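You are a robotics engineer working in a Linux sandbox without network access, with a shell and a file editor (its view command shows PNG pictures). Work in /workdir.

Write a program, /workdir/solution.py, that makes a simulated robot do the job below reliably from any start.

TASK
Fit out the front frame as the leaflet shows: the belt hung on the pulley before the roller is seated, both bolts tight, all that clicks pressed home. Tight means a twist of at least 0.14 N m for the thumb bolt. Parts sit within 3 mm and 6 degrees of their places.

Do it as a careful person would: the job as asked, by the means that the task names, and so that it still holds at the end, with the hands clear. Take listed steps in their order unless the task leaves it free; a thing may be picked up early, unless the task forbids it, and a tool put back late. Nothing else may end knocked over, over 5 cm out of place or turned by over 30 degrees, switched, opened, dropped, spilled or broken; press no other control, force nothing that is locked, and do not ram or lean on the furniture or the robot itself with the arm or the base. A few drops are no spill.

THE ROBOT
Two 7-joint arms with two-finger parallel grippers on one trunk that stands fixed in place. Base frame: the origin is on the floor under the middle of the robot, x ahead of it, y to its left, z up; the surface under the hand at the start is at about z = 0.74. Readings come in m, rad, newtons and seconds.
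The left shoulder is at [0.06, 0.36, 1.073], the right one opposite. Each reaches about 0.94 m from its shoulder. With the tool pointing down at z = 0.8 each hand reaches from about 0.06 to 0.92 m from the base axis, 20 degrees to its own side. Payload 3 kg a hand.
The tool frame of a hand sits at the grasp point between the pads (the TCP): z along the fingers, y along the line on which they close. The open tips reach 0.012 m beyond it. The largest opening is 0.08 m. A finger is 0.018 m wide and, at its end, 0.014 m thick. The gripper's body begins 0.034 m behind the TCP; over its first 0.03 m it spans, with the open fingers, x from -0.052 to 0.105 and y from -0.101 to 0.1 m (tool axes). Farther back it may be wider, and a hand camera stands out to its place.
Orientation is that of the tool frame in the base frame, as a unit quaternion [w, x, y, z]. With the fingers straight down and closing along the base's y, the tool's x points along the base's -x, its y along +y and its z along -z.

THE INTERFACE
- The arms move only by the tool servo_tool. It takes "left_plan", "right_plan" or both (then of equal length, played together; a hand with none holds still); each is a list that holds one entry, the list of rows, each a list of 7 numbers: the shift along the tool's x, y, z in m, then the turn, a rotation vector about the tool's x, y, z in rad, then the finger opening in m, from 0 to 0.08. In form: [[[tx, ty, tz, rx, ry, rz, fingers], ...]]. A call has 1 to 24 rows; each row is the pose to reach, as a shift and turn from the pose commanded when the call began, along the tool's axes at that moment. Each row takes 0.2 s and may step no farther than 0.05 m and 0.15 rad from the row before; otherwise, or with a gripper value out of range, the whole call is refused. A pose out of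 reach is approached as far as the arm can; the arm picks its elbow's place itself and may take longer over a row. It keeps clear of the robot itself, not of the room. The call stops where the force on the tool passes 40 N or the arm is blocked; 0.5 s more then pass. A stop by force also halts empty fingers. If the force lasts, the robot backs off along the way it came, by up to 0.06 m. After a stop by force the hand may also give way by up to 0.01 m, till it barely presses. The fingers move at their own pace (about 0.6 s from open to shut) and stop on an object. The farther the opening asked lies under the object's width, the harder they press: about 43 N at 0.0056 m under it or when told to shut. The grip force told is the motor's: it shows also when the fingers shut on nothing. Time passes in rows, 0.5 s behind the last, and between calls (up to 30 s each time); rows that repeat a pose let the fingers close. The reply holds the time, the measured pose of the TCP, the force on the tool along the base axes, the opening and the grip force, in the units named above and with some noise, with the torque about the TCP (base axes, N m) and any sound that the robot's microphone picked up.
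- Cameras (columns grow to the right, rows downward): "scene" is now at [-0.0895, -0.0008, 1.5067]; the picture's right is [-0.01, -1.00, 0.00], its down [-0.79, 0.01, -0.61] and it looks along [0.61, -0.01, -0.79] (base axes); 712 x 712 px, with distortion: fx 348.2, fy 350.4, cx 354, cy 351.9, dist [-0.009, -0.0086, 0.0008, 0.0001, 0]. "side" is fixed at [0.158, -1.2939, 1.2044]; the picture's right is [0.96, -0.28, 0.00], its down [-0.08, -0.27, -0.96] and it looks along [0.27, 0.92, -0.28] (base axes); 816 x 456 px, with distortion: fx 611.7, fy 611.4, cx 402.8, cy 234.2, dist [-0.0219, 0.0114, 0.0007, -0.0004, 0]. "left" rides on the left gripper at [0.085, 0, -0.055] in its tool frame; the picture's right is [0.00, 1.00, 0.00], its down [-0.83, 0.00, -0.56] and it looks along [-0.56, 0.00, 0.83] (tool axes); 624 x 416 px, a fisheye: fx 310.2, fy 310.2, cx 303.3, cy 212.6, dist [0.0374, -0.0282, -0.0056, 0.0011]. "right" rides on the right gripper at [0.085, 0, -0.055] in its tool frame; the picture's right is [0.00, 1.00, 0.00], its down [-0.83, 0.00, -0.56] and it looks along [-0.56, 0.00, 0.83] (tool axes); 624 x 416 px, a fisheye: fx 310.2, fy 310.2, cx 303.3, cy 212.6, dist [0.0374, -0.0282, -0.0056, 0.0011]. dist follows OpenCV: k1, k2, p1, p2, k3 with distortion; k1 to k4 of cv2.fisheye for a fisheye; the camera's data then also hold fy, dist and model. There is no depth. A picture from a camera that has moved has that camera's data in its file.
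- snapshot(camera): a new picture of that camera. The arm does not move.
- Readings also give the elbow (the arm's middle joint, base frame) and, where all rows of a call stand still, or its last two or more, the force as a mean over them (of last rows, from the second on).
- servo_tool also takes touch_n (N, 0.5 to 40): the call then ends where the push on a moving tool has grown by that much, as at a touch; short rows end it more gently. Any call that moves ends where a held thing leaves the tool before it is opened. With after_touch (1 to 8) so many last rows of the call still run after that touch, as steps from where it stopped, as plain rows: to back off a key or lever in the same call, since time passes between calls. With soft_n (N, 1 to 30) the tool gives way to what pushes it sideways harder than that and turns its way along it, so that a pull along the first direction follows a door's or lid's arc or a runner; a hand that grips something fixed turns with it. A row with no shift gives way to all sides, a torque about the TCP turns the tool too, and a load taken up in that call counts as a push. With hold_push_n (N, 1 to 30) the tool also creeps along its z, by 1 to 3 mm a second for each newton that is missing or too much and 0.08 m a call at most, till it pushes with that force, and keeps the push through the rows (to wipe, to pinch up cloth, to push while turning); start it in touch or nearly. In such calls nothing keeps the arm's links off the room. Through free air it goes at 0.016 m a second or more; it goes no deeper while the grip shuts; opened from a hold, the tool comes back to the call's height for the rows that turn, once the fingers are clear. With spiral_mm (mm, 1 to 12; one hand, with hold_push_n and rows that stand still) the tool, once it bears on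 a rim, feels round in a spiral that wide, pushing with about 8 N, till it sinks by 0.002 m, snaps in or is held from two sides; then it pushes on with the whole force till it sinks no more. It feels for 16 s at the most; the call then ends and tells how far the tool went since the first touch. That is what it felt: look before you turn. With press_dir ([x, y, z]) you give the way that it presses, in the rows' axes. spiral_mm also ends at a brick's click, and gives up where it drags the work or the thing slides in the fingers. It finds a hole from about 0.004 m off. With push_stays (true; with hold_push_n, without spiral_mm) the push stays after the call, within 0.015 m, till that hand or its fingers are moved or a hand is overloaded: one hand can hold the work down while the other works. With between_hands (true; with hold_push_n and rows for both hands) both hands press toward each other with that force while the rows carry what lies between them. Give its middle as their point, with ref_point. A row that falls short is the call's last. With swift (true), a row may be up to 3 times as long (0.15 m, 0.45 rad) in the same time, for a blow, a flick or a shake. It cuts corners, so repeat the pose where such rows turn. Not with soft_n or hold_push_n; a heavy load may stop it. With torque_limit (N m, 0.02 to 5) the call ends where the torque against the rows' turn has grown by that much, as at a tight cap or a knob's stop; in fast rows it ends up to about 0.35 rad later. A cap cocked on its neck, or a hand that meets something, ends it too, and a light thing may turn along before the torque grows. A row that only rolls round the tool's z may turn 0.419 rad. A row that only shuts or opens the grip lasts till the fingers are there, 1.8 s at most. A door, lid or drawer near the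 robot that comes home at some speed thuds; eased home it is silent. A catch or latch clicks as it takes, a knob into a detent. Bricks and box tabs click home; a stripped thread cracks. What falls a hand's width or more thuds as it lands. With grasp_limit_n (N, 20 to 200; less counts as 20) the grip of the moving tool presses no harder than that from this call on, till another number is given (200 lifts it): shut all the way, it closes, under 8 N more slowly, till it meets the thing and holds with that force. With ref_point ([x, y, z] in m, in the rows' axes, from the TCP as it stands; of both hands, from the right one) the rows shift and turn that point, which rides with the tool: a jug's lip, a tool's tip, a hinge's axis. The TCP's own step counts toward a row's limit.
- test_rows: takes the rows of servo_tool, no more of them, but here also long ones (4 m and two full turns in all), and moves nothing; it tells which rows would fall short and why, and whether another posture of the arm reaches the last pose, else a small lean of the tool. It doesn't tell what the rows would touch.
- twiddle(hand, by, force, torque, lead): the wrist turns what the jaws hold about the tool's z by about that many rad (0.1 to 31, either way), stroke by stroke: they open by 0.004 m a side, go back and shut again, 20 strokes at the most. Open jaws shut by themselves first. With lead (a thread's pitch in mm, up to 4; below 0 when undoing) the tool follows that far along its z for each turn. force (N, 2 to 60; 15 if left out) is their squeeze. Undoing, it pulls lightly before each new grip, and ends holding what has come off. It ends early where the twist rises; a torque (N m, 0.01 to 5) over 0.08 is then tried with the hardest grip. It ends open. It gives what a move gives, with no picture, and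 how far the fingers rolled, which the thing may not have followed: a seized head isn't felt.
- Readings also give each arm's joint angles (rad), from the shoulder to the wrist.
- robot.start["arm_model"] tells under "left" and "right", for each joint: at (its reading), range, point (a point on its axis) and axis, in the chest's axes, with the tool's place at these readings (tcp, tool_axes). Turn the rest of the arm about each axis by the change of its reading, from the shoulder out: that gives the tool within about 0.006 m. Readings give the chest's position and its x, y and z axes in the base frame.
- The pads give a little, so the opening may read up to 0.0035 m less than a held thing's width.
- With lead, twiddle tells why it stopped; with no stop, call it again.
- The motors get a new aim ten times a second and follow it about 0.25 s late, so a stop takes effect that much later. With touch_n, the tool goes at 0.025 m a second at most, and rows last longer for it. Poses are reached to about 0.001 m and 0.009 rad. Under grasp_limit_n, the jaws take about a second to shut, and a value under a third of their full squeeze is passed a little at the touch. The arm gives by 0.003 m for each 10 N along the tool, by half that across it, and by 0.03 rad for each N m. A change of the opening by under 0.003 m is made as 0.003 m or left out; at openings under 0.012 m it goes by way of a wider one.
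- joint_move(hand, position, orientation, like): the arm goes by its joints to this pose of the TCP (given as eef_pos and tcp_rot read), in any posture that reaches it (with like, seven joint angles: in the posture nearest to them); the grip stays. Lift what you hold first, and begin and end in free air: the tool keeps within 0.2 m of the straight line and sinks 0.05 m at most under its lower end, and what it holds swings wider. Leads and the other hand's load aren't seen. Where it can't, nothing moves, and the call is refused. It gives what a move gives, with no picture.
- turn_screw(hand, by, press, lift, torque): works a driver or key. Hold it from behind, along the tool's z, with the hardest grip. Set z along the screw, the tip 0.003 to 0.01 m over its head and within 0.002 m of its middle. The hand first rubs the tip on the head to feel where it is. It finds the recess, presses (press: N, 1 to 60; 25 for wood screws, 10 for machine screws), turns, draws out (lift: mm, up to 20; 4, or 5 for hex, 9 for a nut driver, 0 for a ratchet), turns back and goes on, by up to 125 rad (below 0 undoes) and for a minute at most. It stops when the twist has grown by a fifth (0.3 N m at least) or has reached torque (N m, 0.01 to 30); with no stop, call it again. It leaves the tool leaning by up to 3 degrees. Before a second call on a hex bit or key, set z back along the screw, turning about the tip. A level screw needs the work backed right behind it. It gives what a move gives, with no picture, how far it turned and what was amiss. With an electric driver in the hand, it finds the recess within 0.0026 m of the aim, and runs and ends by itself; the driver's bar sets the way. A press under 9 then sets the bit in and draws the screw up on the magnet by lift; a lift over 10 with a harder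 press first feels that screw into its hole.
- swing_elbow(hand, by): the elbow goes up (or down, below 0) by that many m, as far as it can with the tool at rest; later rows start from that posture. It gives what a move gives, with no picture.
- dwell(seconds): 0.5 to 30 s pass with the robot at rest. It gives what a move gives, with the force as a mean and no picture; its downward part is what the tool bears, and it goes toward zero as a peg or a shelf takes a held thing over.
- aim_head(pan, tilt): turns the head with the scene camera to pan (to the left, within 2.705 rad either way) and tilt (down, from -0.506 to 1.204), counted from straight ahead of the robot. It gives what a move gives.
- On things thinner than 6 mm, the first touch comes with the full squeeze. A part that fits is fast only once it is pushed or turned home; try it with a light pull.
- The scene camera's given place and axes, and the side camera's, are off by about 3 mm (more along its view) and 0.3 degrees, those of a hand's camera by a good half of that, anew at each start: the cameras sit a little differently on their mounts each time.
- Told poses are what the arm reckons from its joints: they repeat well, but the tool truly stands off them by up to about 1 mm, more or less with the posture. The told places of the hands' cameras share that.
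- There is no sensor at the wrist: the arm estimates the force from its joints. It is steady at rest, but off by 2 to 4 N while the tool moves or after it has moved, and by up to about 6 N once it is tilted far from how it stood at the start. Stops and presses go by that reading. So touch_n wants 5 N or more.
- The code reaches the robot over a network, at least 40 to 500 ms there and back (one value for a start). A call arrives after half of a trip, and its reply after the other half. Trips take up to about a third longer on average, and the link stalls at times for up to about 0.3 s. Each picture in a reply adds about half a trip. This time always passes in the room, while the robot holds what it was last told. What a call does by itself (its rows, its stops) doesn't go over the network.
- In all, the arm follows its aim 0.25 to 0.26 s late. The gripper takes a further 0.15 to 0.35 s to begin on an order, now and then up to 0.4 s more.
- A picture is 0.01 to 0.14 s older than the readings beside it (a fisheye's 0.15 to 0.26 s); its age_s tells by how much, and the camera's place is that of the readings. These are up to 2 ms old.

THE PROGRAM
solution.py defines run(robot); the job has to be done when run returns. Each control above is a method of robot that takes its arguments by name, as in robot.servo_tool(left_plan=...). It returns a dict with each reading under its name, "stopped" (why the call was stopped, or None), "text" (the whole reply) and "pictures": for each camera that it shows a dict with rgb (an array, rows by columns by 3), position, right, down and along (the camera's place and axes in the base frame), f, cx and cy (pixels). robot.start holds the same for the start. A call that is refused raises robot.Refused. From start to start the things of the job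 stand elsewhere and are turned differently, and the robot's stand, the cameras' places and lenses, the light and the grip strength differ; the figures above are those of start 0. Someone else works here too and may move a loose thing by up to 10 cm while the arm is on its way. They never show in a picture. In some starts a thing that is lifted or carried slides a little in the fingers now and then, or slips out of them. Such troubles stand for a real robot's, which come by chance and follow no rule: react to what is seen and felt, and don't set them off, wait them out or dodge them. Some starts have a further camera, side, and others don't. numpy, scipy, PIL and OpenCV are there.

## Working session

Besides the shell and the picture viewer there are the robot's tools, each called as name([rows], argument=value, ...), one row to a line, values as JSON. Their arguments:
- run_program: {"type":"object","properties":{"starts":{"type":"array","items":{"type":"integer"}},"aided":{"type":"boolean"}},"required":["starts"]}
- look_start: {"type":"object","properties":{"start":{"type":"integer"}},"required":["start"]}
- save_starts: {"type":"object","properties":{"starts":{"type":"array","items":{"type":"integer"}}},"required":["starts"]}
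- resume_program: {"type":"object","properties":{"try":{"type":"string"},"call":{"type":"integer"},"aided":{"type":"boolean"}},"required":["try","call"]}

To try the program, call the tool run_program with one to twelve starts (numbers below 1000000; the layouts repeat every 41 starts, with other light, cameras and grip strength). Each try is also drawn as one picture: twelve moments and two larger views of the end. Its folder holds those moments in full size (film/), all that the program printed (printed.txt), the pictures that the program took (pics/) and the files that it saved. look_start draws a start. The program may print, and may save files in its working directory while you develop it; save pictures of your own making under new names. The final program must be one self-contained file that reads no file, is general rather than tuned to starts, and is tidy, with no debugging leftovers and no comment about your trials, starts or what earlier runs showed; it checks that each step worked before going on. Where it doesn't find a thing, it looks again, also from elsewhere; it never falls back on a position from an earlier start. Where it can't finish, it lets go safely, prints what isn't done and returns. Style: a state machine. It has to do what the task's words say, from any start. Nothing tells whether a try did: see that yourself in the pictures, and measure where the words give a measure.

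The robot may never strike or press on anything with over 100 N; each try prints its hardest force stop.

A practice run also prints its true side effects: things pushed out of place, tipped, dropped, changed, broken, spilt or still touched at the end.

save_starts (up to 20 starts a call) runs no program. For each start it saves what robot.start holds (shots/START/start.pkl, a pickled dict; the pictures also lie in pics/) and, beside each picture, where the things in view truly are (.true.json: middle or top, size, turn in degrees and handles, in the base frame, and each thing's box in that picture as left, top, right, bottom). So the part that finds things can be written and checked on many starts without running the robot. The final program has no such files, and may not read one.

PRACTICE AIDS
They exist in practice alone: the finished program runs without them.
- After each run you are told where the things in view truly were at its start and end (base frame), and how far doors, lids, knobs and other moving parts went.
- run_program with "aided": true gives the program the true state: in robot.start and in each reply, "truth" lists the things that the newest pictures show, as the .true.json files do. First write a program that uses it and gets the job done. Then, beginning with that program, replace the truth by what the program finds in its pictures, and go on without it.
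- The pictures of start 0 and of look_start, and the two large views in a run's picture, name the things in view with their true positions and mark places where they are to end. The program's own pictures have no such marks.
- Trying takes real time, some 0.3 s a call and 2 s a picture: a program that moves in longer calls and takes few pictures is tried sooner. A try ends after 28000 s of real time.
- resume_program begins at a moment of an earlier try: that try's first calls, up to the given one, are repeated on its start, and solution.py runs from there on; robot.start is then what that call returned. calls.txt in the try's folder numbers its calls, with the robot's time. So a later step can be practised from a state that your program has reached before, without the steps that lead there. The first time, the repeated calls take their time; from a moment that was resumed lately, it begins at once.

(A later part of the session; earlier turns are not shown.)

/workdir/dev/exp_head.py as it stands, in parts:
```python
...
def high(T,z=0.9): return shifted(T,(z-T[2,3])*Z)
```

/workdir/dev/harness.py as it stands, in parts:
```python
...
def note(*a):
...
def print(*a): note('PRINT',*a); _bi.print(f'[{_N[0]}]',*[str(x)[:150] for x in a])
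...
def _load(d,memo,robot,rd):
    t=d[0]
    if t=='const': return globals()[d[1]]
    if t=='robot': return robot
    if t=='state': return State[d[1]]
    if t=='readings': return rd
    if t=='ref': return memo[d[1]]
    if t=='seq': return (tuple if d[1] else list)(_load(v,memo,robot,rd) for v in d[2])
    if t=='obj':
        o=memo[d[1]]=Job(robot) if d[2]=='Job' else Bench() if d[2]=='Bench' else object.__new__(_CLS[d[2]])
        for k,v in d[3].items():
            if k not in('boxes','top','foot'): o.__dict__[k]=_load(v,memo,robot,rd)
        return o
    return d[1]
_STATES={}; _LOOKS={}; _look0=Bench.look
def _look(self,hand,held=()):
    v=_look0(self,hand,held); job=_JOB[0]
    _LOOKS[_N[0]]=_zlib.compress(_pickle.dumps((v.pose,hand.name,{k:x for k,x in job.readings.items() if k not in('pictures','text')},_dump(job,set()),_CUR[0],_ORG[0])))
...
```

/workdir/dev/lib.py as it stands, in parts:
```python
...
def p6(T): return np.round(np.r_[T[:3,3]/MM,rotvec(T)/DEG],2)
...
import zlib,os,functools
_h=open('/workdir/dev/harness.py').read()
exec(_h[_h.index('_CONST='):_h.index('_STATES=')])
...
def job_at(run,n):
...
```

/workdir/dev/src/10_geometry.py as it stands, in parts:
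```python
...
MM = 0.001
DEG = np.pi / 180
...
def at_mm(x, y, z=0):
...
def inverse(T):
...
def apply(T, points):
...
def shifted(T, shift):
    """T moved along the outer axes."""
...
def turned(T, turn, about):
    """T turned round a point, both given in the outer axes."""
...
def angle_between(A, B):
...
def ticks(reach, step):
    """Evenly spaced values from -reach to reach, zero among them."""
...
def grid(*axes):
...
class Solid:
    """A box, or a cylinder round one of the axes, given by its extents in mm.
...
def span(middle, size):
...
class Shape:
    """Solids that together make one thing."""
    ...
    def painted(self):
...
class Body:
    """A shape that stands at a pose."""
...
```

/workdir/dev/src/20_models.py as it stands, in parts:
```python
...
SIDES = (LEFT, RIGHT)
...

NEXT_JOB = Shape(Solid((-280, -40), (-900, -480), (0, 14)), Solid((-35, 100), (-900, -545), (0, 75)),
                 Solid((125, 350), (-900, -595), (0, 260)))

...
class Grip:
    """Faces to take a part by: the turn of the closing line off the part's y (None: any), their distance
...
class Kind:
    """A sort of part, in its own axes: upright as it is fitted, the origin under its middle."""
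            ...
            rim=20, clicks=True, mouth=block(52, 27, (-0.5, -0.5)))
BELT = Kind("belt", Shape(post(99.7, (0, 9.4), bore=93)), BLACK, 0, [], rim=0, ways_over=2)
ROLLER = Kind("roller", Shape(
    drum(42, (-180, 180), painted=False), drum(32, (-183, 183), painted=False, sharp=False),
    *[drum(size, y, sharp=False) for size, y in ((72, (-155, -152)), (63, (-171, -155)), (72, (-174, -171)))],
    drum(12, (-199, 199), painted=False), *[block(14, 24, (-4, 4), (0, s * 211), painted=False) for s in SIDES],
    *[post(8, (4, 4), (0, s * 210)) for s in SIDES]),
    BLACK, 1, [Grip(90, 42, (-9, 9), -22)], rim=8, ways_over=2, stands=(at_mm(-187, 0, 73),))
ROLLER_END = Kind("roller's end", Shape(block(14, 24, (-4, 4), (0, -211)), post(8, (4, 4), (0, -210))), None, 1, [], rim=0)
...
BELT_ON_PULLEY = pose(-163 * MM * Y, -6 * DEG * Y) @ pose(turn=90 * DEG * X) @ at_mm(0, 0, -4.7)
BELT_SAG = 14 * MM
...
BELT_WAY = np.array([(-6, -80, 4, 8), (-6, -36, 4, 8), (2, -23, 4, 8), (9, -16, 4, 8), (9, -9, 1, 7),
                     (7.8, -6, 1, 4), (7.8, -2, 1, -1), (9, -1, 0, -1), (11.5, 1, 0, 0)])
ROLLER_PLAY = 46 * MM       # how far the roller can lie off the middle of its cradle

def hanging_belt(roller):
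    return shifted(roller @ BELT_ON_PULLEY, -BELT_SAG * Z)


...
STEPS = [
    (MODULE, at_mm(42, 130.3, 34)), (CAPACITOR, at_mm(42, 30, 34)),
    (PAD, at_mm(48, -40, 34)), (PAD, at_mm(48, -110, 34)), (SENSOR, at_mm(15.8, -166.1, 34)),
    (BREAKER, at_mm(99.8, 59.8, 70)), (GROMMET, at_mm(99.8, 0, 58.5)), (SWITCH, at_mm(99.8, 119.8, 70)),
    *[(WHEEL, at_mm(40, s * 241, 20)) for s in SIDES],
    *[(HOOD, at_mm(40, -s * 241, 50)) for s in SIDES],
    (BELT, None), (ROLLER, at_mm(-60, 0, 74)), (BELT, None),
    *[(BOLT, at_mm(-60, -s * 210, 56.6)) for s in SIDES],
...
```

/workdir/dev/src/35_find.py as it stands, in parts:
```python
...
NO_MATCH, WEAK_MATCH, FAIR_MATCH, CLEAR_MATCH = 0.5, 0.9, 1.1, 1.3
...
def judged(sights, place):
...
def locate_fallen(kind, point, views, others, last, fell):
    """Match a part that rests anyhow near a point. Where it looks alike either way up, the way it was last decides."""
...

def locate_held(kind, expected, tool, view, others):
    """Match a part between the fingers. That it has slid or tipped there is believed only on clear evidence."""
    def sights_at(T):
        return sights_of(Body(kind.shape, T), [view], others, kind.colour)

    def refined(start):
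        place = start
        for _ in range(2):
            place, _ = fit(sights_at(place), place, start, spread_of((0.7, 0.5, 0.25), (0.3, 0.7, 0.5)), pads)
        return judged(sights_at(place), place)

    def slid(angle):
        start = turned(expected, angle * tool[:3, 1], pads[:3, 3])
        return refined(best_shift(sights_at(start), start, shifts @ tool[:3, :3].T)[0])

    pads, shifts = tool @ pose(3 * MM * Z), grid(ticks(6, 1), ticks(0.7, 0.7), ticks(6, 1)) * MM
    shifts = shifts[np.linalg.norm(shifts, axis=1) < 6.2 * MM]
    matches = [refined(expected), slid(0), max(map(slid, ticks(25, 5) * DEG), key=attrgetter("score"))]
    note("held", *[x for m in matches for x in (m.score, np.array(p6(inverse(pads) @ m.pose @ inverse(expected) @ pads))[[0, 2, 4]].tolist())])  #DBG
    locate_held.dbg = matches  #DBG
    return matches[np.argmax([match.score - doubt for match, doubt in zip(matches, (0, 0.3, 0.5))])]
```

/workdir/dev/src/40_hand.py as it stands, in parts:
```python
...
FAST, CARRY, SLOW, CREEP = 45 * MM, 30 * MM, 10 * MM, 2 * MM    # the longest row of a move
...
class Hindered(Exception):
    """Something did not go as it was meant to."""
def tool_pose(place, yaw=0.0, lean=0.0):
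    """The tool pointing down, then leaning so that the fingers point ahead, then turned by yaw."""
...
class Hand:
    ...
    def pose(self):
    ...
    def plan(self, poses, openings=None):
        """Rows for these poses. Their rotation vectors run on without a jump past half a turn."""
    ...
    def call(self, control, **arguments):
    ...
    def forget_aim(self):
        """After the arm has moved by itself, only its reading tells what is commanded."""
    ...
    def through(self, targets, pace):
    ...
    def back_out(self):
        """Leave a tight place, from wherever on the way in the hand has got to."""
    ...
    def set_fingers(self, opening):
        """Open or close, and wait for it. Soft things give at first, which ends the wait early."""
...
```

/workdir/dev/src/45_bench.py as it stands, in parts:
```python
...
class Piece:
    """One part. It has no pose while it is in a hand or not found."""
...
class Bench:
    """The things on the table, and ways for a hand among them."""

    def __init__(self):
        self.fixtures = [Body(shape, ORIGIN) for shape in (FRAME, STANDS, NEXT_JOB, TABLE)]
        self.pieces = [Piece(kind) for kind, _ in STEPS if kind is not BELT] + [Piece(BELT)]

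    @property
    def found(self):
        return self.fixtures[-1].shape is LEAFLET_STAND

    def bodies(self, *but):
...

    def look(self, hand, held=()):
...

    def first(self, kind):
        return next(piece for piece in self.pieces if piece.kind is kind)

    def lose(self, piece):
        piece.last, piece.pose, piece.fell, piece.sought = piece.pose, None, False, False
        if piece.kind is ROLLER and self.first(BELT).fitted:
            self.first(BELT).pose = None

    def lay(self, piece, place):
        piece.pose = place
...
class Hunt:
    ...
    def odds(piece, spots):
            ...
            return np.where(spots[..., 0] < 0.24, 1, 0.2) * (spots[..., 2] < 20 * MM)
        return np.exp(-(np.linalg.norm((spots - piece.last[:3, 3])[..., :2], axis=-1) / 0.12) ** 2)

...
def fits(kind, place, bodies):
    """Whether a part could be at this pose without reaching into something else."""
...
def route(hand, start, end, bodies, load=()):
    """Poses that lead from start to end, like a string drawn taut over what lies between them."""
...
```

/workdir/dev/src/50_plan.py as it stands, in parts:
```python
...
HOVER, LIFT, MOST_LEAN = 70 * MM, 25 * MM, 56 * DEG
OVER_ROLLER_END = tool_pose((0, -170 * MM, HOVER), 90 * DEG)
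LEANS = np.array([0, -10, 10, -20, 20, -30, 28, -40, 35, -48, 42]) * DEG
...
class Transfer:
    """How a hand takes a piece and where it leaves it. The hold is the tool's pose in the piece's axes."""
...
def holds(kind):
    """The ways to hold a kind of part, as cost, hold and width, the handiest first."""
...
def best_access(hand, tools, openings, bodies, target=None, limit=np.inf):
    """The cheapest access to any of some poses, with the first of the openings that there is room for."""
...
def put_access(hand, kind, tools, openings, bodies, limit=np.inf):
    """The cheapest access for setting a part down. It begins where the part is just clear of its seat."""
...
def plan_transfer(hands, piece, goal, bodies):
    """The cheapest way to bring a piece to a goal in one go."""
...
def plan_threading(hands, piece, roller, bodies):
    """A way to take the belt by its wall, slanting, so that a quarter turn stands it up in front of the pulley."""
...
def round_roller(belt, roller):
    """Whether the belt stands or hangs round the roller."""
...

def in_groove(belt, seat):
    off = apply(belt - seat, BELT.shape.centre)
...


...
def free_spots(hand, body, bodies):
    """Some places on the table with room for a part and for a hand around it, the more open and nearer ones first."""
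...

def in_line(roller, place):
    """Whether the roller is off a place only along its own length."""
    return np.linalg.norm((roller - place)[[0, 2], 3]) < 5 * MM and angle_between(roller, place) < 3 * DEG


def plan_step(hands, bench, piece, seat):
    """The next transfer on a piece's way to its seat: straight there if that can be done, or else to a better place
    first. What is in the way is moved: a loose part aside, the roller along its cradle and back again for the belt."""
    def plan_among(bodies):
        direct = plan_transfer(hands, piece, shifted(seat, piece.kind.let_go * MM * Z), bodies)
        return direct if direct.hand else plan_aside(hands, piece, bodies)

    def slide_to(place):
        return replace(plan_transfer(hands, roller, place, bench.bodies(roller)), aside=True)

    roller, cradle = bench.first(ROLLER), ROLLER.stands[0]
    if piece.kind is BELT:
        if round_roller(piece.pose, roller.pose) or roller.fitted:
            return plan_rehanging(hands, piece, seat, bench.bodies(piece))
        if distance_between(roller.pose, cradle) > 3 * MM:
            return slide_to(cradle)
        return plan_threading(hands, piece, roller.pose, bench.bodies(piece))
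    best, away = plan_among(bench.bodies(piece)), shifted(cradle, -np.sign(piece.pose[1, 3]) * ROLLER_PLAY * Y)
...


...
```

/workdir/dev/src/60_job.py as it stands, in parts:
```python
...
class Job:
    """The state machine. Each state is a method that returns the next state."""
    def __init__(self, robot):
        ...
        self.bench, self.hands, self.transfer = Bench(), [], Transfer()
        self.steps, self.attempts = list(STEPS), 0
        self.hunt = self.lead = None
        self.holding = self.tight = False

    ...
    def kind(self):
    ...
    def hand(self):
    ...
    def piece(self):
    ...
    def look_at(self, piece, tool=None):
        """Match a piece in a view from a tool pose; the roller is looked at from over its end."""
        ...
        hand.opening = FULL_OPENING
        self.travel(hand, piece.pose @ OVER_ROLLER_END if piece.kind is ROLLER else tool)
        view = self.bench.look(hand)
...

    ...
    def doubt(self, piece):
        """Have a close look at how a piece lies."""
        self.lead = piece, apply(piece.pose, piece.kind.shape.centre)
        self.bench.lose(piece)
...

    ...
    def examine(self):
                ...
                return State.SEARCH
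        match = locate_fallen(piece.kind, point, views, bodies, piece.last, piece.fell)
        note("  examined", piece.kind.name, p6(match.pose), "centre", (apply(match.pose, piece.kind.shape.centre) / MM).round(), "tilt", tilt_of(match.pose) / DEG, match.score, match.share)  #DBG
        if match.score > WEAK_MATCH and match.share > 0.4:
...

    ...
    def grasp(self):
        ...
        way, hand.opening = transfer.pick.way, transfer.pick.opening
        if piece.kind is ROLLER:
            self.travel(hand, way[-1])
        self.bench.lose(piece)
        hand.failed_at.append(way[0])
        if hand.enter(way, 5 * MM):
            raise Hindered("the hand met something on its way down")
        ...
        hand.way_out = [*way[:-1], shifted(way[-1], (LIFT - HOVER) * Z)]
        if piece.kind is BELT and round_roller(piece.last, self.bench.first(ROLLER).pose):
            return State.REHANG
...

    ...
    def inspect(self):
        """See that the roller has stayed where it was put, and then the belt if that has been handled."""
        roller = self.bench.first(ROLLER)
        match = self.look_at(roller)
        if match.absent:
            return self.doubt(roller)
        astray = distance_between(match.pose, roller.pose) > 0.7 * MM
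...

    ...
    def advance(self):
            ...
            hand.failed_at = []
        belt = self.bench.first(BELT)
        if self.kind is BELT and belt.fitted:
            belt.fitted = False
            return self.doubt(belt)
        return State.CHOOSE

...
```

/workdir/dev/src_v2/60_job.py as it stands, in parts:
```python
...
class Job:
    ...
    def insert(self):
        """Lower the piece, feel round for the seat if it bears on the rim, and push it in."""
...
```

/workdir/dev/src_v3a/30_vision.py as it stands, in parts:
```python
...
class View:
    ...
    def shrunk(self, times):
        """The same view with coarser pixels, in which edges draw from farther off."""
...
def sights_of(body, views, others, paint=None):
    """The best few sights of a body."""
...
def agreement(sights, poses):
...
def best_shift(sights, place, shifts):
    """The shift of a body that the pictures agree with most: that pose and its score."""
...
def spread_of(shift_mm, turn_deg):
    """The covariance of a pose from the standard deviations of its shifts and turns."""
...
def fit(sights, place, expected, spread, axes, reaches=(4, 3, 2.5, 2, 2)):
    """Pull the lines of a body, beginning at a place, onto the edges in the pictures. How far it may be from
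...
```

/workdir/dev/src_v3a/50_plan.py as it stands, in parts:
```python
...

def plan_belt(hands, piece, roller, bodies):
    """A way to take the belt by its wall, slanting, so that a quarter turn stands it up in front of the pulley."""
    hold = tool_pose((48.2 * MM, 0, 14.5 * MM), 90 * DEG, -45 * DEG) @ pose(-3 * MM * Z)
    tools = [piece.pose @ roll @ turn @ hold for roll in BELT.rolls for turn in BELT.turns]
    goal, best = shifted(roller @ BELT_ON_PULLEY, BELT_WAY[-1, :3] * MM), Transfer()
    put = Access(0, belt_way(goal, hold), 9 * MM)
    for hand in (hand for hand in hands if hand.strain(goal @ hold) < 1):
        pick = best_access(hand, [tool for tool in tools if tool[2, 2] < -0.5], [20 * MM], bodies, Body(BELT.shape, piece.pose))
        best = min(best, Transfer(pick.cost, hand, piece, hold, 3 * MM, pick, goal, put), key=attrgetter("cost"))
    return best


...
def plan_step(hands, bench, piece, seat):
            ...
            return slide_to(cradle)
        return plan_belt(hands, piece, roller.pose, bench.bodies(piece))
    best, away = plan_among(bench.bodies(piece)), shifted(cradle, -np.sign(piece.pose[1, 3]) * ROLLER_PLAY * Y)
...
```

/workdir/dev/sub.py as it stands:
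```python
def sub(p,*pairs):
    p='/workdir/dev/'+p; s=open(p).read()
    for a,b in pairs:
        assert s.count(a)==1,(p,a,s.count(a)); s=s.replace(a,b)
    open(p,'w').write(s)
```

View /tmp/a.png

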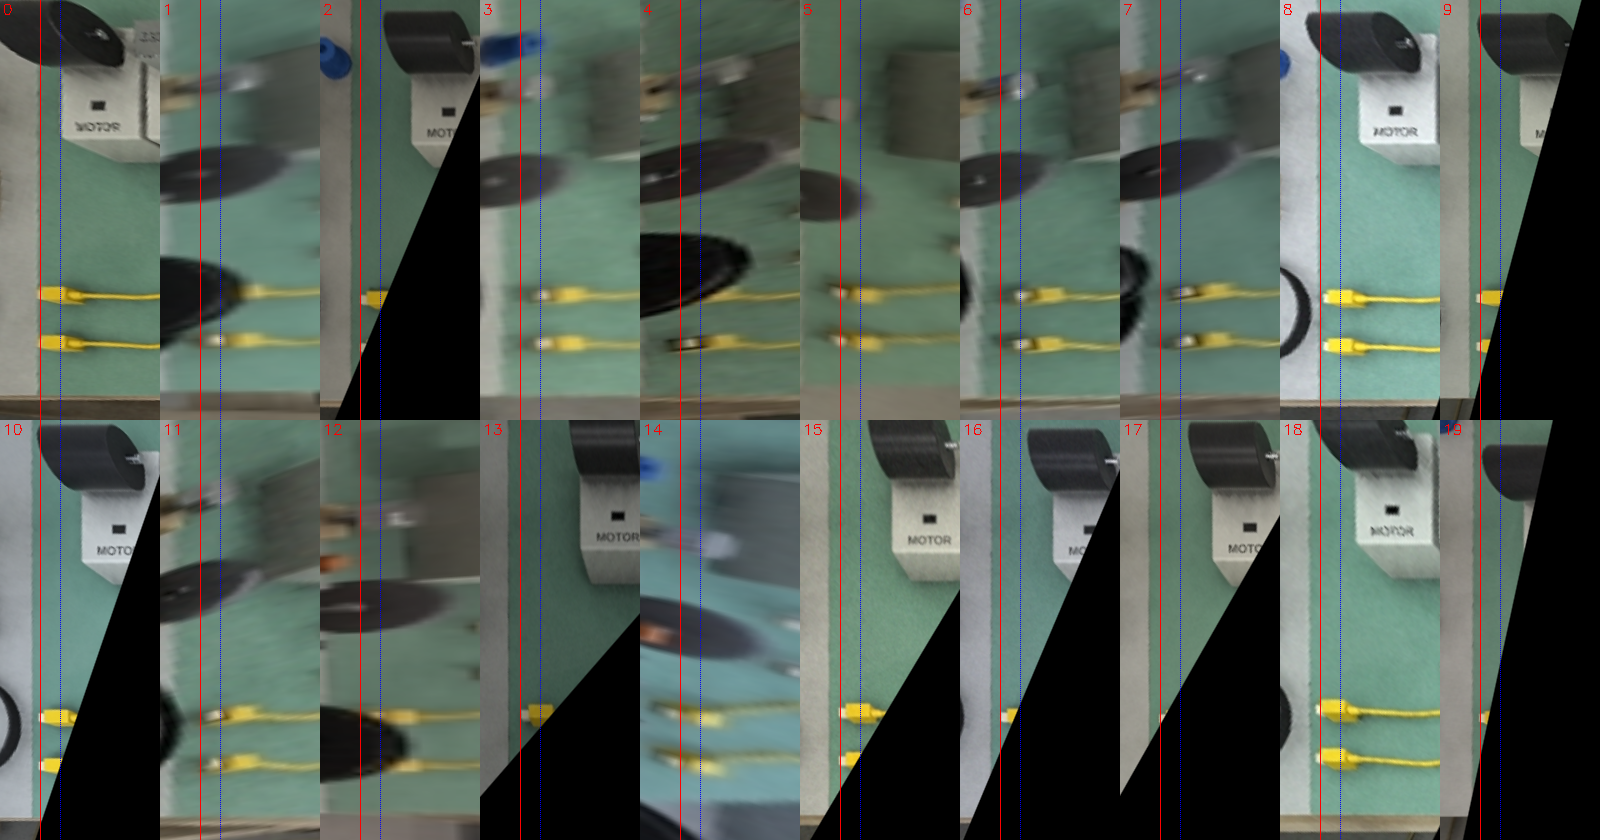

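```bash
cd /workdir/dev; cat > a.py <<'E'
from sub import sub
sub('src/20_models.py',
('''NEXT_JOB = Shape(Solid((-280, -40), (-900, -480), (0, 14)), Solid((-35, 100), (-900, -545), (0, 75)),
                 Solid((125, 350), (-900, -595), (0, 260)))''','''NEXT_JOB = Shape(*[Solid(span(x, 18), (-600, -481), (0, 13)) for x in (-215, -168)], Solid((-280, -40), (-900, -600), (0, 14)),
                 Solid((-35, 100), (-900, -545), (0, 75)), Solid((125, 350), (-900, -595), (0, 260)))'''),
("BLACK, 0, [], rim=0, ways_over=2)","BLACK, 0, [Grip(0, 3.3, (2, 9), 48.2)], rim=5, ways_over=2)"),
("(9, -1, 0, -1), (11.5, 1, 0, 0)","(9, -1, 0, -1), (11.5, -1, 0, 0)"))
sub('src/50_plan.py',
('''def plan_step(hands''','''def plan_belt(hands, piece, roller, bodies):
    """A way to thread the belt on, or else to bring it to a spot from which that can be done."""
    best = plan_threading(hands, piece, roller, bodies)
    for spot in () if best.hand else free_spots(hands[-1], Body(BELT.shape, piece.pose), bodies):
        if plan_threading(hands, replace(piece, pose=pose(spot)), roller, bodies).cost < 6:
            return replace(plan_transfer(hands, piece, pose(spot), bodies), aside=True)
    return best


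def plan_step(hands'''),
("        return plan_threading(hands, piece, roller.pose, bench.bodies(piece))","        return plan_belt(hands, piece, roller.pose, bench.bodies(piece))"))
E
python a.py; cat > t32.py <<'E'
from lib import *
import lib; lib.note=lambda *a:0
job=job_at('024_start8',422); B=job.bench.first(BELT); R=job.bench.first(ROLLER)
for x in (-220,-195,-175,-150,-130):
  line=''
  for y in (-430,-413,-400,-380,-357,-330,-290):
    B.pose=at_mm(x,y,0); tf=plan_step(job.hands,job.bench,B,None)
    line+=f' {tf.hand.name[0]}{tf.cost:4.1f}'+('a'+str(p6(tf.goal)[:2].round()) if tf.aside else '') if tf.hand else ' XXXXX'
  print(x,line)
for p in ((-60,0),(-60,-100),(-60,300),(200,300),(-220,300),(-215,200)):
    B.pose=at_mm(*p,0); tf=plan_step(job.hands,job.bench,B,None); print(p,fits(BELT,B.pose,job.bench.bodies(B)),tf.hand and (tf.hand.name,round(tf.cost,1),tf.aside,p6(tf.goal)[:2]))
E
OMP_NUM_THREADS=1 python t32.py
```

```text
-220  r 4.4 r 3.1 r 0.5 r 0.5 r 0.6 r 0.7 r 0.7
-195  r 4.3a[ 291. -363.] r 3.1a[ 291. -363.] r 0.5 r 0.6 r 0.6 r 0.7 r 0.7
-175  r 3.1 r 1.1 r 0.5 r 0.6 r 0.6 r 0.7 r 0.7
-150  r 3.4 r 2.2 r 0.6 r 0.7 r 0.7 r 0.8 r 0.7
-130  r 3.7 r 4.1 r 4.1 r 4.2 r 0.8 r 0.8 r 0.7
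(-60, 0) True ('right', np.float64(2.1), True, array([ 291., -327.]))
(-60, -100) True ('right', np.float64(4.3), True, array([ 291., -327.]))
(-60, 300) True ('right', np.float64(2.8), False, array([-175.5 , -159.69]))
(200, 300) True None
(-220, 300) True ('right', np.float64(0.3), False, array([-175.5 , -159.69]))
(-215, 200) True None
```

```bash
cd /workdir/dev; cat > a.py <<'E'
from sub import sub
sub('src/50_plan.py',
('''    for spot in () if best.hand else free_spots(hands[-1], Body(BELT.shape, piece.pose), bodies):
        if plan_threading(hands, replace(piece, pose=pose(spot)), roller, bodies).cost < 6:
            return replace(''','''    for spot in free_spots(hands[-1], Body(BELT.shape, piece.pose), bodies):
        if not best.hand and plan_threading(hands, replace(piece, pose=pose(spot)), roller, bodies).cost < 6:
            best = replace('''))
E
python a.py; (OMP_NUM_THREADS=1 python t10.py 0 > /tmp/t10a.txt &  OMP_NUM_THREADS=1 python t10.py 1 > /tmp/t10b.txt; wait); cat /tmp/t10a.txt /tmp/t10b.txt | sort -n | awk '{s=$1; for(i=2;i<NF;i++){split($i,a,":"); c=substr(a[2],2)+0; if(a[2]=="XXXX"||c>=9) s=s" "$i}; printf "%s | ", s}'
```

```text
Traceback (most recent call last):
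  File "/workdir/dev/t10.py", line 22, in <module>
    if kind is BELT: ps[0].pose=None; continue
                     ~~^^^
IndexError: list index out of range
Traceback (most recent call last):
  File "/workdir/dev/t10.py", line 22, in <module>
    if kind is BELT: ps[0].pose=None; continue
                     ~~^^^
IndexError: list index out of range
```

```bash
cd /workdir/dev; sed -i 's/if kind is BELT: ps\[0\].pose=None/if kind is BELT: bench.first(BELT).pose=None/' t10.py; (OMP_NUM_THREADS=1 python t10.py 0 > /tmp/t10a.txt &  OMP_NUM_THREADS=1 python t10.py 1 > /tmp/t10b.txt; wait); cat /tmp/t10a.txt /tmp/t10b.txt | sort -n | awk '{s=$1; for(i=2;i<NF;i++){split($i,a,":"); c=substr(a[2],2)+0; if(a[2]=="XXXX"||c>=9) s=s" "$i}; printf "%s | ", s}'; grep -h "left the tool" ../runs/01[5-9]*/log.txt ../runs/02[01]*/log.txt | grep PRINT | sed -E 's/PRINT ([a-z ]+), ([a-z]+).*/\1 \2/' | sort | uniq -c | tr '\n' ';'
```

```text
0 gro:XXXX hoo:l15/48 | 1 | 2 hoo:r14/48 cus:r13/30s | 3 cus:l11/40s | 4 cus:l10/40s cus:r14/30s | 5 gro:XXXX | 6 | 7 gro:XXXX | 8 gro:XXXX | 9 hoo:r10/48 cus:XXXX | 10 cus:r15/30s | 11 gro:XXXX bum:XXXX cus:r13/30s | 12 gro:XXXX cus:XXXX | 13 gro:r16/30s hoo:r11/48 hoo:l11/40 | 14 bum:XXXX | 15 gro:XXXX | 16 hoo:l10/48 | 17 | 18 gro:XXXX hoo:l9/20 bol:XXXX bum:l10/30 | 19 gro:l13/48 | 20 cus:XXXX | 21 hoo:XXXX | 22 cus:r9/30 | 23 | 24 cus:XXXX | 25 | 26 gro:XXXX bum:l9/40 | 27 gro:r16/28 cus:l9/40s | 28 | 29 gro:XXXX hoo:XXXX | 30 hoo:l11/40 bum:XXXX | 31 gro:l10/48 hoo:XXXX | 32 bol:XXXX | 33 gro:XXXX bol:XXXX | 34 hoo:l9/48 | 35 hoo:r11/48 | 36 cus:l11/40s | 37 gro:XXXX | 38 cus:l9/40s | 39 |       1 belt carry;      3 breaker carry;      1 capacitor carry;      1 cord grommet carry;      4 hood carry;      1 hood grasp;      1 motor pad lower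;      1 power module recover;      2 sensor carry;      1 switch approach;      2 thumb bolt carry;      1 wheel carry;      1 wheel grasp;
```

```bash
cd /workdir/dev; sed -n 9,30p src/35_find.py;  sed -n 63,101p src/35_find.py; sed -n '/^class Sight/,/^class Camera/p' src/30_vision.py; cat drop.py
```

```text
def floor_height(points):
    """The height of what a loose part would lie on: the frame's tray or the table."""
    return (np.abs(points - TRAY.centre)[..., :2] < TRAY.half[:2]).all(-1) * (TRAY.centre + TRAY.half)[2]


def floor_grid(cell):
    """Points on the floor of the work area, in rows along x and columns along y."""
    xs, ys = np.arange(-0.27 + cell / 2, 0.36, cell), np.arange(-0.468 + cell / 2, 0.468, cell)
    points = grid(xs, ys, 0).reshape(len(xs), len(ys), 3)
    return points + floor_height(points)[..., None] * Z


FLOOR = floor_grid(CELL)


def resting(shape, attitude):
    """The pose in which a shape, turned so, rests on the origin."""
    return shifted(attitude, -Body(shape, attitude).foot)


def likely_places(painted, paint, floor, views, others):
    """Points of a floor where the views show a patch of a paint, or else of strange edges, in about the size of
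    a body. Each comes with how clear the patch is, the clearest first."""
    fine, lift, sums = floor_grid(CELL / 2), (painted.top if paint and paint.on_top else painted.centre[2]) * Z, 0
    fine[..., 2] = np.kron(floor[..., 2], np.ones((2, 2)))
    for view in views:
        image = view.paint(paint) if paint else view.strange(others)
        seen = cv2.resize(view.shows(floor + lift, others) / (view.pixel_size(floor) / MM) ** 2, fine.shape[1::-1])
        sums += np.dstack([seen * view.sample(image, view.project(fine + lift)), seen])
    steps = ticks(painted.shape.radius + 15 * MM, CELL / 2)
    cells = grid(steps, steps, 0)
    ring = np.round(np.linalg.norm(cells, axis=1) / (1.5 * MM)).astype(int)

    def mean_over(area):
        kernel = (np.bincount(ring, area) / np.maximum(np.bincount(ring), 1))[ring] / area.sum()
        total = cv2.filter2D(sums, -1, kernel.reshape(len(steps), -1), borderType=cv2.BORDER_CONSTANT)
        return total[..., 0] / (total[..., 1] + 0.05)

    inner, near, far = (np.isfinite(painted.hit(painted.centre + 9 * Z, unit(cells - 9 * Z), grow * MM))
                        for grow in ((0.5, 5, 14) if paint else (3, 9, 18)))
    response = mean_over(inner) - mean_over(far & ~near)
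    peaks = (response == cv2.dilate(response, np.ones((7, 7)))) & (response > 0.12)
    found = sorted(zip(response[peaks], fine[peaks]), key=itemgetter(0), reverse=True)[:12]
    least = 0.3 * (painted.shape.high - painted.shape.low).min()
    return [(clarity, place) for clarity, place in found if gaps(place + painted.centre[None] * Z, others, 2 * least) > least]


def likely_points(kind, views, others):
    """The same for the middle of a part that may lie on its side or on top of something else: clarity, cue and point."""
    above = FLOOR.reshape(-1, 3) * (1, 1, 0) - 99 * Z
    depth = np.min([body.hit(99 * Z, unit(above)) for body in others if body.shape not in (LEAFLET_STAND, ROLLER.shape)], 0)
    tops = np.dstack([FLOOR[..., :2], np.maximum(99 + depth * unit(above)[:, 2], 0).reshape(FLOOR.shape[:2])])
    standing, lying = (Body(kind.shape.painted, resting(kind.shape, pose(turn=angle * X))) for angle in (0, 90 * DEG))
    ways = [(0.6, lying, None, FLOOR), (0.5, lying, None, tops)]
    if kind.paint:
        ways += [(1, standing, kind.paint, FLOOR), (1, lying, kind.paint, FLOOR), (0.7, lying, kind.paint, tops)]
    return [(trust * clarity, paint, place + body.centre * Z) for trust, body, paint, floor in ways
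            for clarity, place in likely_places(body, paint, floor, views, others)]

class Sight:
    """What a view should show of a body: its lines, its painted inside and a rim around it, in its own axes."""

    def __init__(self, view, body, others, paint=None):
        self.view, self.paint, shape = view, paint, body.shape
        pixel = view.pixel_size(body.centre)
        eye = apply(body.back, view.eye)
        self.spacing = 2 ** round(np.log2(max(2.5 * pixel, shape.radius / 60) / MM)) * MM
        points, tangents = shape.outline(eye, self.spacing)
        plain = np.abs((unit(points - eye) * tangents).sum(1)) < 0.93
        seen = plain & view.shows(apply(body.pose, points), others)
        self.points, self.tangents = points[seen], tangents[seen]
        self.share = seen.sum() / max(plain.sum(), 1)
        self.weight = self.share ** 2 / pixel * MM if seen.sum() > 5 else 0
        self.inside = self.around = np.zeros((0, 3))
        if paint and self.weight:
            self.spread(body, others, eye, pixel)

    def spread(self, body, others, eye, pixel):
        painted = body.shape.painted
        steps = np.linspace(-1, 1, 44) * (painted.radius + 4 * pixel + 2 * MM)
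        plane = apply(pose(painted.centre, swing(Z, unit(eye - painted.centre))), grid(steps, steps, 0))
        rays = unit(plane - eye)
        depth = painted.hit(eye, rays, -0.5 * MM)
        inside = (eye + rays * np.minimum(depth, 9)[:, None])[depth < 9]
        if self.paint.on_top:
            inside = inside[apply(body.pose, inside)[:, 2] > body.top - 2.5 * MM]
        for mark in (s for s in body.shape.solids if s.flat):
            inside = inside[mark.distance(inside) > 1.5 * MM]
        near, far = (np.isfinite(body.shape.hit(eye, rays, k * (pixel + 0.5 * MM))) for k in (1, 2.5))
        kept = [p[self.view.shows(apply(body.pose, p), others)] for p in (inside, plane[far & ~near])]
        self.inside, self.around = (p[::len(p) // 70 + 1] for p in kept)

    def scores(self, poses):
        """How well the picture agrees with the body at each of some poses that are turned much alike:
        up to 1 for its lines and up to 1 more for its paint."""
        view, every = self.view, len(self.points) // 400 + 1
        points, middle = self.points[::every], poses[len(poses) // 2]
        u, v = view.across(apply(middle, points), self.tangents[::every] @ middle[:3, :3].T)[1].T
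        grain = view.sample(view.grain, view.project(apply_each(poses, points)))
        total = (grain[..., 0] @ (u * u - v * v) + grain[..., 1] @ (2 * u * v)) / len(points)
        for spots, worth in (self.inside, 1), (self.around, -0.5):
            if len(spots):
                total += worth * view.sample(view.paint(self.paint), view.project(apply_each(poses, spots))).mean(1)
        return total if len(self.inside) else 2.5 * total


def sights_of(body, views, others, paint=None):
    """The best few sights of a body."""
    def promise(view):
        return view.shows(points, []).mean() / view.pixel_size(body.centre)

    sights, points = [], apply(body.pose, body.shape.skin[::len(body.shape.skin) // 60 + 1])
    for view in sorted(views, key=promise, reverse=True):
        if sum(s.share for s in sights) < 2.5 and promise(view):
            sights.append(Sight(view, body, others, paint))
    return [s for s in sights if s.weight]


def agreement(sights, poses):
    if not sights:
        return np.zeros(len(poses))
    return np.average([s.scores(poses) for s in sights], 0, [s.weight for s in sights])


def best_shift(sights, place, shifts):
    """The shift of a body that the pictures agree with most: that pose and its score."""
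    poses = np.tile(place, (len(shifts), 1, 1))
    poses[:, :3, 3] += shifts
    scores = agreement(sights, poses)
    return poses[scores.argmax()], scores.max()


def spread_of(shift_mm, turn_deg):
    """The covariance of a pose from the standard deviations of its shifts and turns."""
    return np.diag(np.r_[np.broadcast_to(shift_mm, 3) * MM, np.broadcast_to(turn_deg, 3) * DEG] ** 2)


def fit(sights, place, expected, spread, axes, reaches=(4, 3, 2.5, 2, 2)):
    """Pull the lines of a body, beginning at a place, onto the edges in the pictures. How far it may be from
    its expected pose is given as a covariance in some axes. Returns its pose and the covariance that is left."""
    stiffness, own = np.linalg.inv(spread), inverse(axes) @ expected
    first = inverse(axes) @ place @ inverse(own)
    step = np.r_[first[:3, 3], rotvec(first)]
    for reach in reaches:
        normal, pull = stiffness.copy(), -stiffness @ step
        for sight in sights:
            view, points = sight.view, apply(place, sight.points)
            pixels, normals = view.across(points, sight.tangents @ place[:3, :3].T)
            offsets, weights = view.edge_offsets(pixels, normals, reach)
            weights = weights / (1 + (4 * offsets / reach) ** 2) / (1 + len(points) / 200)
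            slopes = np.stack([((view.project(points + 1e-5 * axis) - pixels) * normals).sum(1) / 1e-5
                               for axis in axes[:3, :3].T], 1)
            slopes = np.c_[slopes, np.cross(apply(inverse(axes), points), slopes)]
            normal += slopes.T @ (slopes * weights[:, None])
            pull += slopes.T @ (weights * offsets)
        step += np.linalg.solve(normal, pull)
        place = axes @ pose(step[:3], step[3:]) @ own
    return place, np.linalg.inv(normal)


class Camera:
_carry0=Job.carry; _RNG=[None]; _DROPPED=set()
def _carry(job):
    if _RNG[0] is None: _RNG[0]=np.random.default_rng(int(job.readings['clock']*1000))
    rng=_RNG[0]; h,piece=job.hand,job.piece; kind=piece.kind
    if id(piece) not in _DROPPED and not job.transfer.aside and (kind.name.split()[-1] in DROP if isinstance(DROP,str) else kind is not ROLLER and rng.random()<DROP):
        _DROPPED.add(id(piece)); h.back_out(); bodies=job.bench.bodies()
        rows=h.through(route(h,h.aim,job.transfer.put.way[-1],bodies,[job.transfer.load]),CARRY)
        h.follow(rows[:1+int(len(rows)*rng.random()**1.5)]); T=h.aim
        for k in range(20*(kind is not ROLLER)):
            U=T@pose(turn=np.r_[rng.uniform(-10,10),rng.uniform(-35,35),0]*DEG*(.5 if kind in(MODULE,WHEEL,BELT) else 1))
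            while room([U],h.width+.012,bodies,[job.transfer.load])<8*MM or arm_room(h,U,bodies)<0: U=shifted(U,.01*Z)
            if h.strain(U)<.9 and U[2,2]<-.6: h.move(U,pace=SLOW); break
        note('INJECTED DROP',kind.name,p6(job.held.pose)); h.set_fingers(h.width+.012)
        raise Hindered('dropped on purpose')
    _DROPPED.add(id(piece))
    return _carry0(job)
Job.carry=_carry
```

```bash
cd /workdir/dev; cat > a.py <<'E'
from sub import sub
sub('src/35_find.py',
('''def locate_held(''','''def locate_roller(point, views, others):
    """Match the roller wherever it lies with its pulley near a point: that first, then its axis, then the roll of its flats."""
    def sights_at(shape, T, among=views):
        return sights_of(Body(shape, T), among, others, ROLLER.paint)

    def end_at(T):
        return judged(sights_of(Body(ROLLER_END.shape, T), views, [*others, Body(pulley, T)]), T)

    pulley, coarse = ROLLER.shape.painted, [view.shrunk(2) for view in views]
    starts = [pose(point, yaw * DEG * Z) @ pose(-pulley.centre) for yaw in ticks(30, 10)]
    starts = [best_shift(sights_at(pulley, T, coarse), T, grid(*3 * [ticks(21, 3)]) * MM)[0] for T in starts]
    matches = []
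    for start in starts:
        places = np.array([turned(start, turn, apply(start, pulley.centre)) for turn in grid(ticks(15, 1), 0, ticks(7, 1)) * DEG])
        place = places[agreement(sights_at(ROLLER.shape, start, coarse), places).argmax()]
        for among in coarse, coarse, views:
            place, _ = fit(sights_at(ROLLER.shape, place, among), place, place, spread_of(3, (2, 0.1, 2)), place @ pose(pulley.centre))
        matches.append(judged(sights_at(ROLLER.shape, place), place))
    place = max(matches, key=attrgetter("score")).pose
    place = max((end_at(place @ pose(turn=roll * DEG * Y)) for roll in ticks(90, 3)), key=attrgetter("score")).pose
    return judged(sights_at(ROLLER.shape, place), place)


def locate_held('''))
sub('src/45_bench.py',
('''        piece.last, piece.pose, piece.fell, piece.sought = piece.pose, None, False, False
        if piece.kind is ROLLER and self.first(BELT).fitted:
            self.first(BELT).pose = None
''','''        piece.last, piece.pose, piece.fell, piece.sought = piece.pose, None, False, False
        belt = self.first(BELT)
        if piece.kind is ROLLER and belt.pose is not None and round_roller(belt.pose, piece.last):
            self.lose(belt)
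'''),
("(spots - piece.last[:3, 3])[..., :2]","(spots - apply(piece.last, piece.kind.shape.painted.centre))[..., :2]"))
sub('src/50_plan.py',
('''def plan_step(hands''','''def plan_return(hands, roller, bodies):
    """A way to lay the roller back on its cradle. The hand leans one way to take it and the other way to leave it,
    so as to turn its flats toward level."""
    (_, plumb, width), best = holds(ROLLER)[0], Transfer()
    roll = np.arctan2(-roller.pose[2, 0], roller.pose[2, 2])
    for hand, lean, yaw in itertools.product(hands, ticks(24, 8) * DEG, (0, np.pi)):
        hold, left = pose(turn=(lean - roll) * Y) @ plumb @ pose(turn=yaw * Z), roll - lean - np.clip(roll - lean, -24 * DEG, 24 * DEG)
        goal = ROLLER.stands[0] @ pose(turn=left * Y)
        pick = best_access(hand, [roller.pose @ hold], [width + 16 * MM, width + 8 * MM], bodies)
        put = put_access(hand, ROLLER, [goal @ hold], [width + 7 * MM], bodies)
        cost = pick.cost + put.cost + 20 * abs(left) + abs(lean)
        best = min(best, Transfer(cost, hand, roller, hold, width, pick, goal, put, aside=True), key=attrgetter("cost"))
    return best


def plan_step(hands'''),
('''    if piece.kind is BELT:
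        if round''','''    if not (roller.fitted or in_line(roller.pose, cradle) or in_line(roller.pose, seat)):
        return plan_return(hands, roller, bench.bodies(roller))
    if piece.kind is BELT:
        if round'''))
sub('src/60_job.py',
('''        match = locate_fallen(piece.kind, point, views, bodies, piece.last, piece.fell)
''','''        if piece.kind is ROLLER:
            match = locate_roller(point, views, bodies)
        else:
            match = locate_fallen(piece.kind, point, views, bodies, piece.last, piece.fell)
'''),
("self.lead = piece, apply(piece.pose, piece.kind.shape.centre)","self.lead = piece, apply(piece.pose, piece.kind.shape.painted.centre)"))
E
python a.py; cat > dropr.py <<'E'
_carry0=Job.carry; _DROPPED=set()
def _carry(job):
    h,piece=job.hand,job.piece
    if piece.kind is ROLLER and not _DROPPED:
        _DROPPED.add(1); h.back_out(); bodies=job.bench.bodies()
        rows=h.through(route(h,h.aim,job.transfer.put.way[-1],bodies,[job.transfer.load]),CARRY)
        w=h.width+.012
        h.call('servo_tool',**h.plan(rows+2*rows[-1:],[0 if k<DROPX else w for k in range(len(rows)+2)])); h.forget_aim(); h.opening=w
        note('INJECTED DROP',[p6(T)[:3] for T in rows]); h.set_fingers(w)
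        raise Hindered('dropped on purpose')
    return _carry0(job)
Job.carry=_carry
_ex0=Job.examine
def _ex(job):
    s=_ex0(job)
    if globals().get('ONLY_LOOK') and job.lead[0].kind is ROLLER and job.lead[0].pose is not None: raise _Stop
    return s
Job.examine=_ex
E
grep -E "^== (CHOOSE|CARRY) roller" ../runs/022_start14/log.txt; grep -A3 -E "^== CARRY roller" ../runs/022_start14/log.txt | cut -c1-100; grep -c . ../runs/022_start14/calls.txt; grep -n "BOLT.shape\|def painted" -A3 src/10_geometry.py | head
```

```text
== CHOOSE roller after #290 try 0 cpu 25 wall 106
== CARRY roller after #298 try 1 cpu 25 wall 120
== CARRY roller after #298 try 1 cpu 25 wall 120
   #299 servo_tool right rows=6 t=782 p=[-187.2, -22.1, 101.1] F=[1, 0, -14] w=41.8 g=31 
   #300 servo_tool right rows=9 t=785 p=[-59.9, -22.1, 96.8] F=[1, 0, -13] w=41.8 g=31 
== LOWER roller after #300 try 1 cpu 25 wall 123
306
237:    def painted(self):
238-        return Shape(*[s for s in self.massive if s.painted])
239-
240-    @cached_property
```

```bash
cd /workdir/dev; cat > a.py <<'E'
from sub import sub
sub('src/20_models.py',
("ROLLER = Kind(","CRADLE, ROLLER_SEAT = at_mm(-187, 0, 73), at_mm(-60, 0, 74)\nROLLER = Kind("),
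("stands=(at_mm(-187, 0, 73),))","stands=(CRADLE,))"),("(ROLLER, at_mm(-60, 0, 74))","(ROLLER, ROLLER_SEAT)"),
('''def hanging_belt(roller):
    return shifted(roller @ BELT_ON_PULLEY, -BELT_SAG * Z)
''','''def in_line(roller, place):
    """Whether the roller is off a place only along its own length, and by a little roll."""
    ends = apply(roller - place, np.outer(SIDES, ROLLER.shape.high * Y))
    return np.abs(ends[:, ::2]).max() < 4 * MM and angle_between(roller, place) < 13 * DEG


def hanging_belt(roller):
    return shifted(roller @ BELT_ON_PULLEY, -BELT_SAG * Z)


def round_roller(belt, roller):
    """Whether the belt stands or hangs round the roller."""
    x, y, z = apply(inverse(roller) @ belt, BELT.shape.centre)
    return np.hypot(x, z) < 42 * MM and abs(y) < ROLLER.shape.high[1] and abs(belt[2, 2]) < 0.9


def in_groove(belt, seat):
    off = apply(belt - seat, BELT.shape.centre)
    note("  belt off", (off / MM).round(1), np.arccos(abs(belt[:3, 2] @ seat[:3, 2])) / DEG)  #DBG
    return np.linalg.norm(off) < 2.6 * MM and abs(belt[:3, 2] @ seat[:3, 2]) > np.cos(5 * DEG)
'''))
s=open('src/50_plan.py').read()
for f in 'in_line','round_roller','in_groove':
    a=s.index('def '+f); b=s.index('\n\n\n',a)+3; s=s[:a]+s[b:]
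s=s.replace('roller, cradle = bench.first(ROLLER), ROLLER.stands[0]','roller = bench.first(ROLLER)').replace('ROLLER.stands[0]','CRADLE').replace('(cradle','(CRADLE').replace(', cradle)',', CRADLE)').replace('in_line(roller.pose, seat)','in_line(roller.pose, ROLLER_SEAT)')
open('src/50_plan.py','w').write(s)
sub('src/35_find.py',
('''key=attrgetter("score")).pose
    return judged(sights_at(ROLLER.shape, place), place)''','''key=attrgetter("score")).pose
    place = next((shifted(line, place[:3, 3] * Y) for line in (CRADLE, ROLLER_SEAT) if in_line(place, line)), place)
    return judged(sights_at(ROLLER.shape, place), place)'''))
sub('src/60_job.py',
('''        if piece.kind is ROLLER:
            match = locate_roller(point, views, bodies)
''','''        if piece.kind is ROLLER:
            match = locate_roller(point, views, bodies)
            if self.belt.fitted:
                self.belt.fitted, self.steps = False, [(BELT, None), *self.steps]
'''),
('''    @property
    def seat(self):
        return hanging_belt(self.bench.first(ROLLER).pose)''','''    @property
    def seat(self):
        return hanging_belt(self.roller.pose)'''),
("        self.steps, self.attempts = list(STEPS), 0\n","        self.roller, self.belt = self.bench.roller, self.bench.belt\n        self.steps, self.attempts = list(STEPS), 0\n"),
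("round_roller(piece.last, self.bench.first(ROLLER).pose)","round_roller(piece.last, self.roller.pose)"),
('''        roller = self.bench.first(ROLLER)
        match = self.look_at(roller)
        if match.absent:
''','''        roller = self.roller
        match = self.look_at(roller)
        if match.score < FAIR_MATCH:
'''),
('''        belt = self.bench.first(BELT)
        if self.kind is BELT and belt.fitted:
            belt.fitted = False
            return self.doubt(belt)
''','''        if self.kind is BELT and self.belt.fitted:
            self.belt.fitted = False
            return self.doubt(self.belt)
'''),
("piece.pose @ OVER_ROLLER_END if","shifted(OVER_ROLLER_END, piece.pose[:3, 3] * (1, 1, 0)) if"))
sub('src/50_plan.py',("tool_pose((0, -170 * MM, HOVER), 90 * DEG)","tool_pose((0, -170 * MM, 144 * MM), 90 * DEG)"),("roller = bench.first(ROLLER)","roller = bench.roller"))
sub('src/45_bench.py',
("        self.pieces = [Piece(kind) for kind, _ in STEPS if kind is not BELT] + [Piece(BELT)]\n","""        self.belt, self.roller = Piece(BELT), Piece(ROLLER)
        self.pieces = [Piece(kind) for kind, _ in STEPS if kind not in (BELT, ROLLER)] + [self.belt, self.roller]
"""),
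('''    def first(self, kind):
        return next(piece for piece in self.pieces if piece.kind is kind)

''',''),
('''        belt = self.first(BELT)
        if piece.kind is ROLLER and belt.pose is not None and round_roller(belt.pose, piece.last):
            self.lose(belt)
''','''        if piece is self.roller and self.belt.pose is not None and round_roller(self.belt.pose, piece.last):
            self.lose(self.belt)
'''),
('''        if piece.kind is ROLLER and self.first(BELT).fitted:
            self.first(BELT).pose = hanging_belt(place)''','''        if piece is self.roller and self.belt.fitted:
            self.belt.pose = hanging_belt(place)'''))
sub('harness.py',
('''o.__dict__[k]=_load(v,memo,robot,rd)
''','''o.__dict__[k]=_load(v,memo,robot,rd)
        if d[2]=='Bench': o.belt,o.roller=([p for p in o.pieces if p.kind is k][0] for k in (BELT,ROLLER))
        if d[2]=='Job':
            o.belt,o.roller=o.bench.belt,o.bench.roller; ks=[k for k,_ in o.steps]
            if ROLLER in ks and ks[ks.index(ROLLER)+1] is not BELT: o.steps.insert(ks.index(ROLLER)+1,(BELT,None))
'''))
open('lib.py','a').write("Bench.first=lambda s,kind: next(p for p in s.pieces if p.kind is kind)\n")
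E
python a.py; grep -n "first(" src/*; python build.py GO_ON=1 stop=bolt resume=022_start14:298 DROPX=2 dropr.py
```

```text
2452 lines
```

resume_program(try="022_start14", call=298, aided=true)

```text
start 14: the program ran to its end; ended at 812 s after 20 calls; force stops 0; side effects: none; picture: runs/025_start14/film.png
truly, at the start (base frame, m): drive roller middle [0.313, -0.015, 0.813], turned -90.0 degrees; ribbed belt middle [0.322, -0.387, 0.744], turned -97.0 degrees; frame wheel middle [0.44, 0.39, 0.769], turned -90.0 degrees; motor pad middle [0.649, 0.399, 0.749], turned -121.0 degrees; frame wheel middle [0.44, -0.42, 0.769], turned -90.0 degrees; motor pad middle [0.586, -0.438, 0.749], turned -82.0 degrees; finned power module middle [0.319, 0.368, 0.755], turned -90.0 degrees; capacitor middle [0.377, 0.412, 0.758], turned -76.0 degrees; cord grommet middle [0.363, 0.258, 0.751], turned -17.0 degrees; wheel hood middle [0.47, 0.285, 0.754], turned -101.0 degrees; deck cushion middle [0.609, 0.273, 0.747], turned -123.0 degrees; corner bumper middle [0.537, 0.243, 0.75], turned -95.0 degrees; thumb bolt middle [0.525, 0.39, 0.763], turned -90.0 degrees; wheel hood middle [0.445, -0.314, 0.754], turned -83.0 degrees; deck cushion middle [0.6, -0.348, 0.747], turned -65.0 degrees; corner bumper middle [0.606, -0.28, 0.75], turned -122.0 degrees
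truly, at the end (base frame, m): drive roller middle [0.367, -0.011, 0.769], turned -90.0 degrees; ribbed belt middle [0.37, -0.176, 0.79], turned 0.0 degrees; frame wheel middle [0.54, 0.225, 0.785], turned -90.0 degrees; motor pad middle [0.548, -0.125, 0.783], turned -122.0 degrees; motor pad middle [0.548, -0.056, 0.783], turned -82.0 degrees; finned power module middle [0.542, 0.116, 0.789], turned -90.0 degrees; capacitor middle [0.542, 0.015, 0.792], turned -166.0 degrees; cord grommet middle [0.6, -0.015, 0.809], turned -90.0 degrees; wheel hood middle [0.54, 0.226, 0.804], turned 89.0 degrees; deck cushion middle [0.609, 0.273, 0.747], turned -123.0 degrees; corner bumper middle [0.537, 0.243, 0.75], turned -95.0 degrees; thumb bolt middle [0.525, 0.39, 0.763], turned -90.0 degrees; wheel hood middle [0.54, -0.256, 0.804], turned -90.0 degrees; deck cushion middle [0.6, -0.348, 0.747], turned -65.0 degrees; corner bumper middle [0.606, -0.28, 0.75], turned -122.0 degrees; thumb bolt middle [0.525, -0.42, 0.763], turned -90.0 degrees
[301] roller, carry: dropped on purpose
(21, 3)]) * MM)[0] for T in starts]
                         ~~~~~~~~~^^^^^^^^^^^^^^^^^^^
  File "solution.py", line 1029, in sights_at
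    return sights_of(Body(shape, T), among, others, ROLLER.paint)
  File "solution.py", line 729, in sights_of
    sights.append(Sight(view, body, others, paint))
                  ~~~~~^^^^^^^^^^^^^^^^^^^^^^^^^^^
  File "solution.py", line 682, in __init__
    points, tangents = shape.outline(eye, self.spacing)
                       ~~~~~~~~~~~~~^^^^^^^^^^^^^^^^^^^
  File "solution.py", line 263, in outline
    blunt, points, tangents = map(np.concatenate, zip(*lines))
    ^^^^^^^^^^^^^^^^^^^^^^^
ValueError: not enough values to unpack (expected 3, got 0)

calls 318 clock 811.5 wall 24 cpu 5
```

```bash
cd /workdir/dev; cat > rl.sh <<'E'
#!/bin/bash
for r in "$@"; do for d in /workdir/runs/$r*; do awk '/TRUE ribbed/{tb=$0} /TRUE drive/{tr=$0} /examined belt/{print;print tb} /examined roller/{print;print tr} /PRINT|== APPROACH|Error|seen|belt off|  high|heard/{print}' $d/log.txt | sed -E 's/servo_tool //; s/, /,/g; s/ +/ /g; s/TRUE (drive|ribbed) [a-z]+/TRUE/; s/\[0\.[0-9]+,0\.[0-9]+\]//; s/examined belt \[[^]]*\] centre/ex belt/; s/\.0+\b//g; s/cpu [0-9]+ wall [0-9]+//; s/hardest.*N//; s/== APPROACH/\n>/' | cut -c1-170 | tr '\n' ';' | sed 's/;>/\n>/g'; echo; done; done
E
chmod +x rl.sh; ./rl.sh 025; grep INJECT ../runs/025*/log.txt
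```

```text
PRINT roller,carry: dropped on purpose;ValueError: not enough values to unpack (expected 3,got 0);
INJECTED DROP [[-179.0, -20.5, 100.7], [-162.7, -18.7, 100.2], [-137.8, -17.3, 99.4], [-112.3, -17.3, 98.6], [-86.3, -18.9, 97.8], [-68.8, -20.8, 97.3], [-60.0, -22.0, 97.0]]
```

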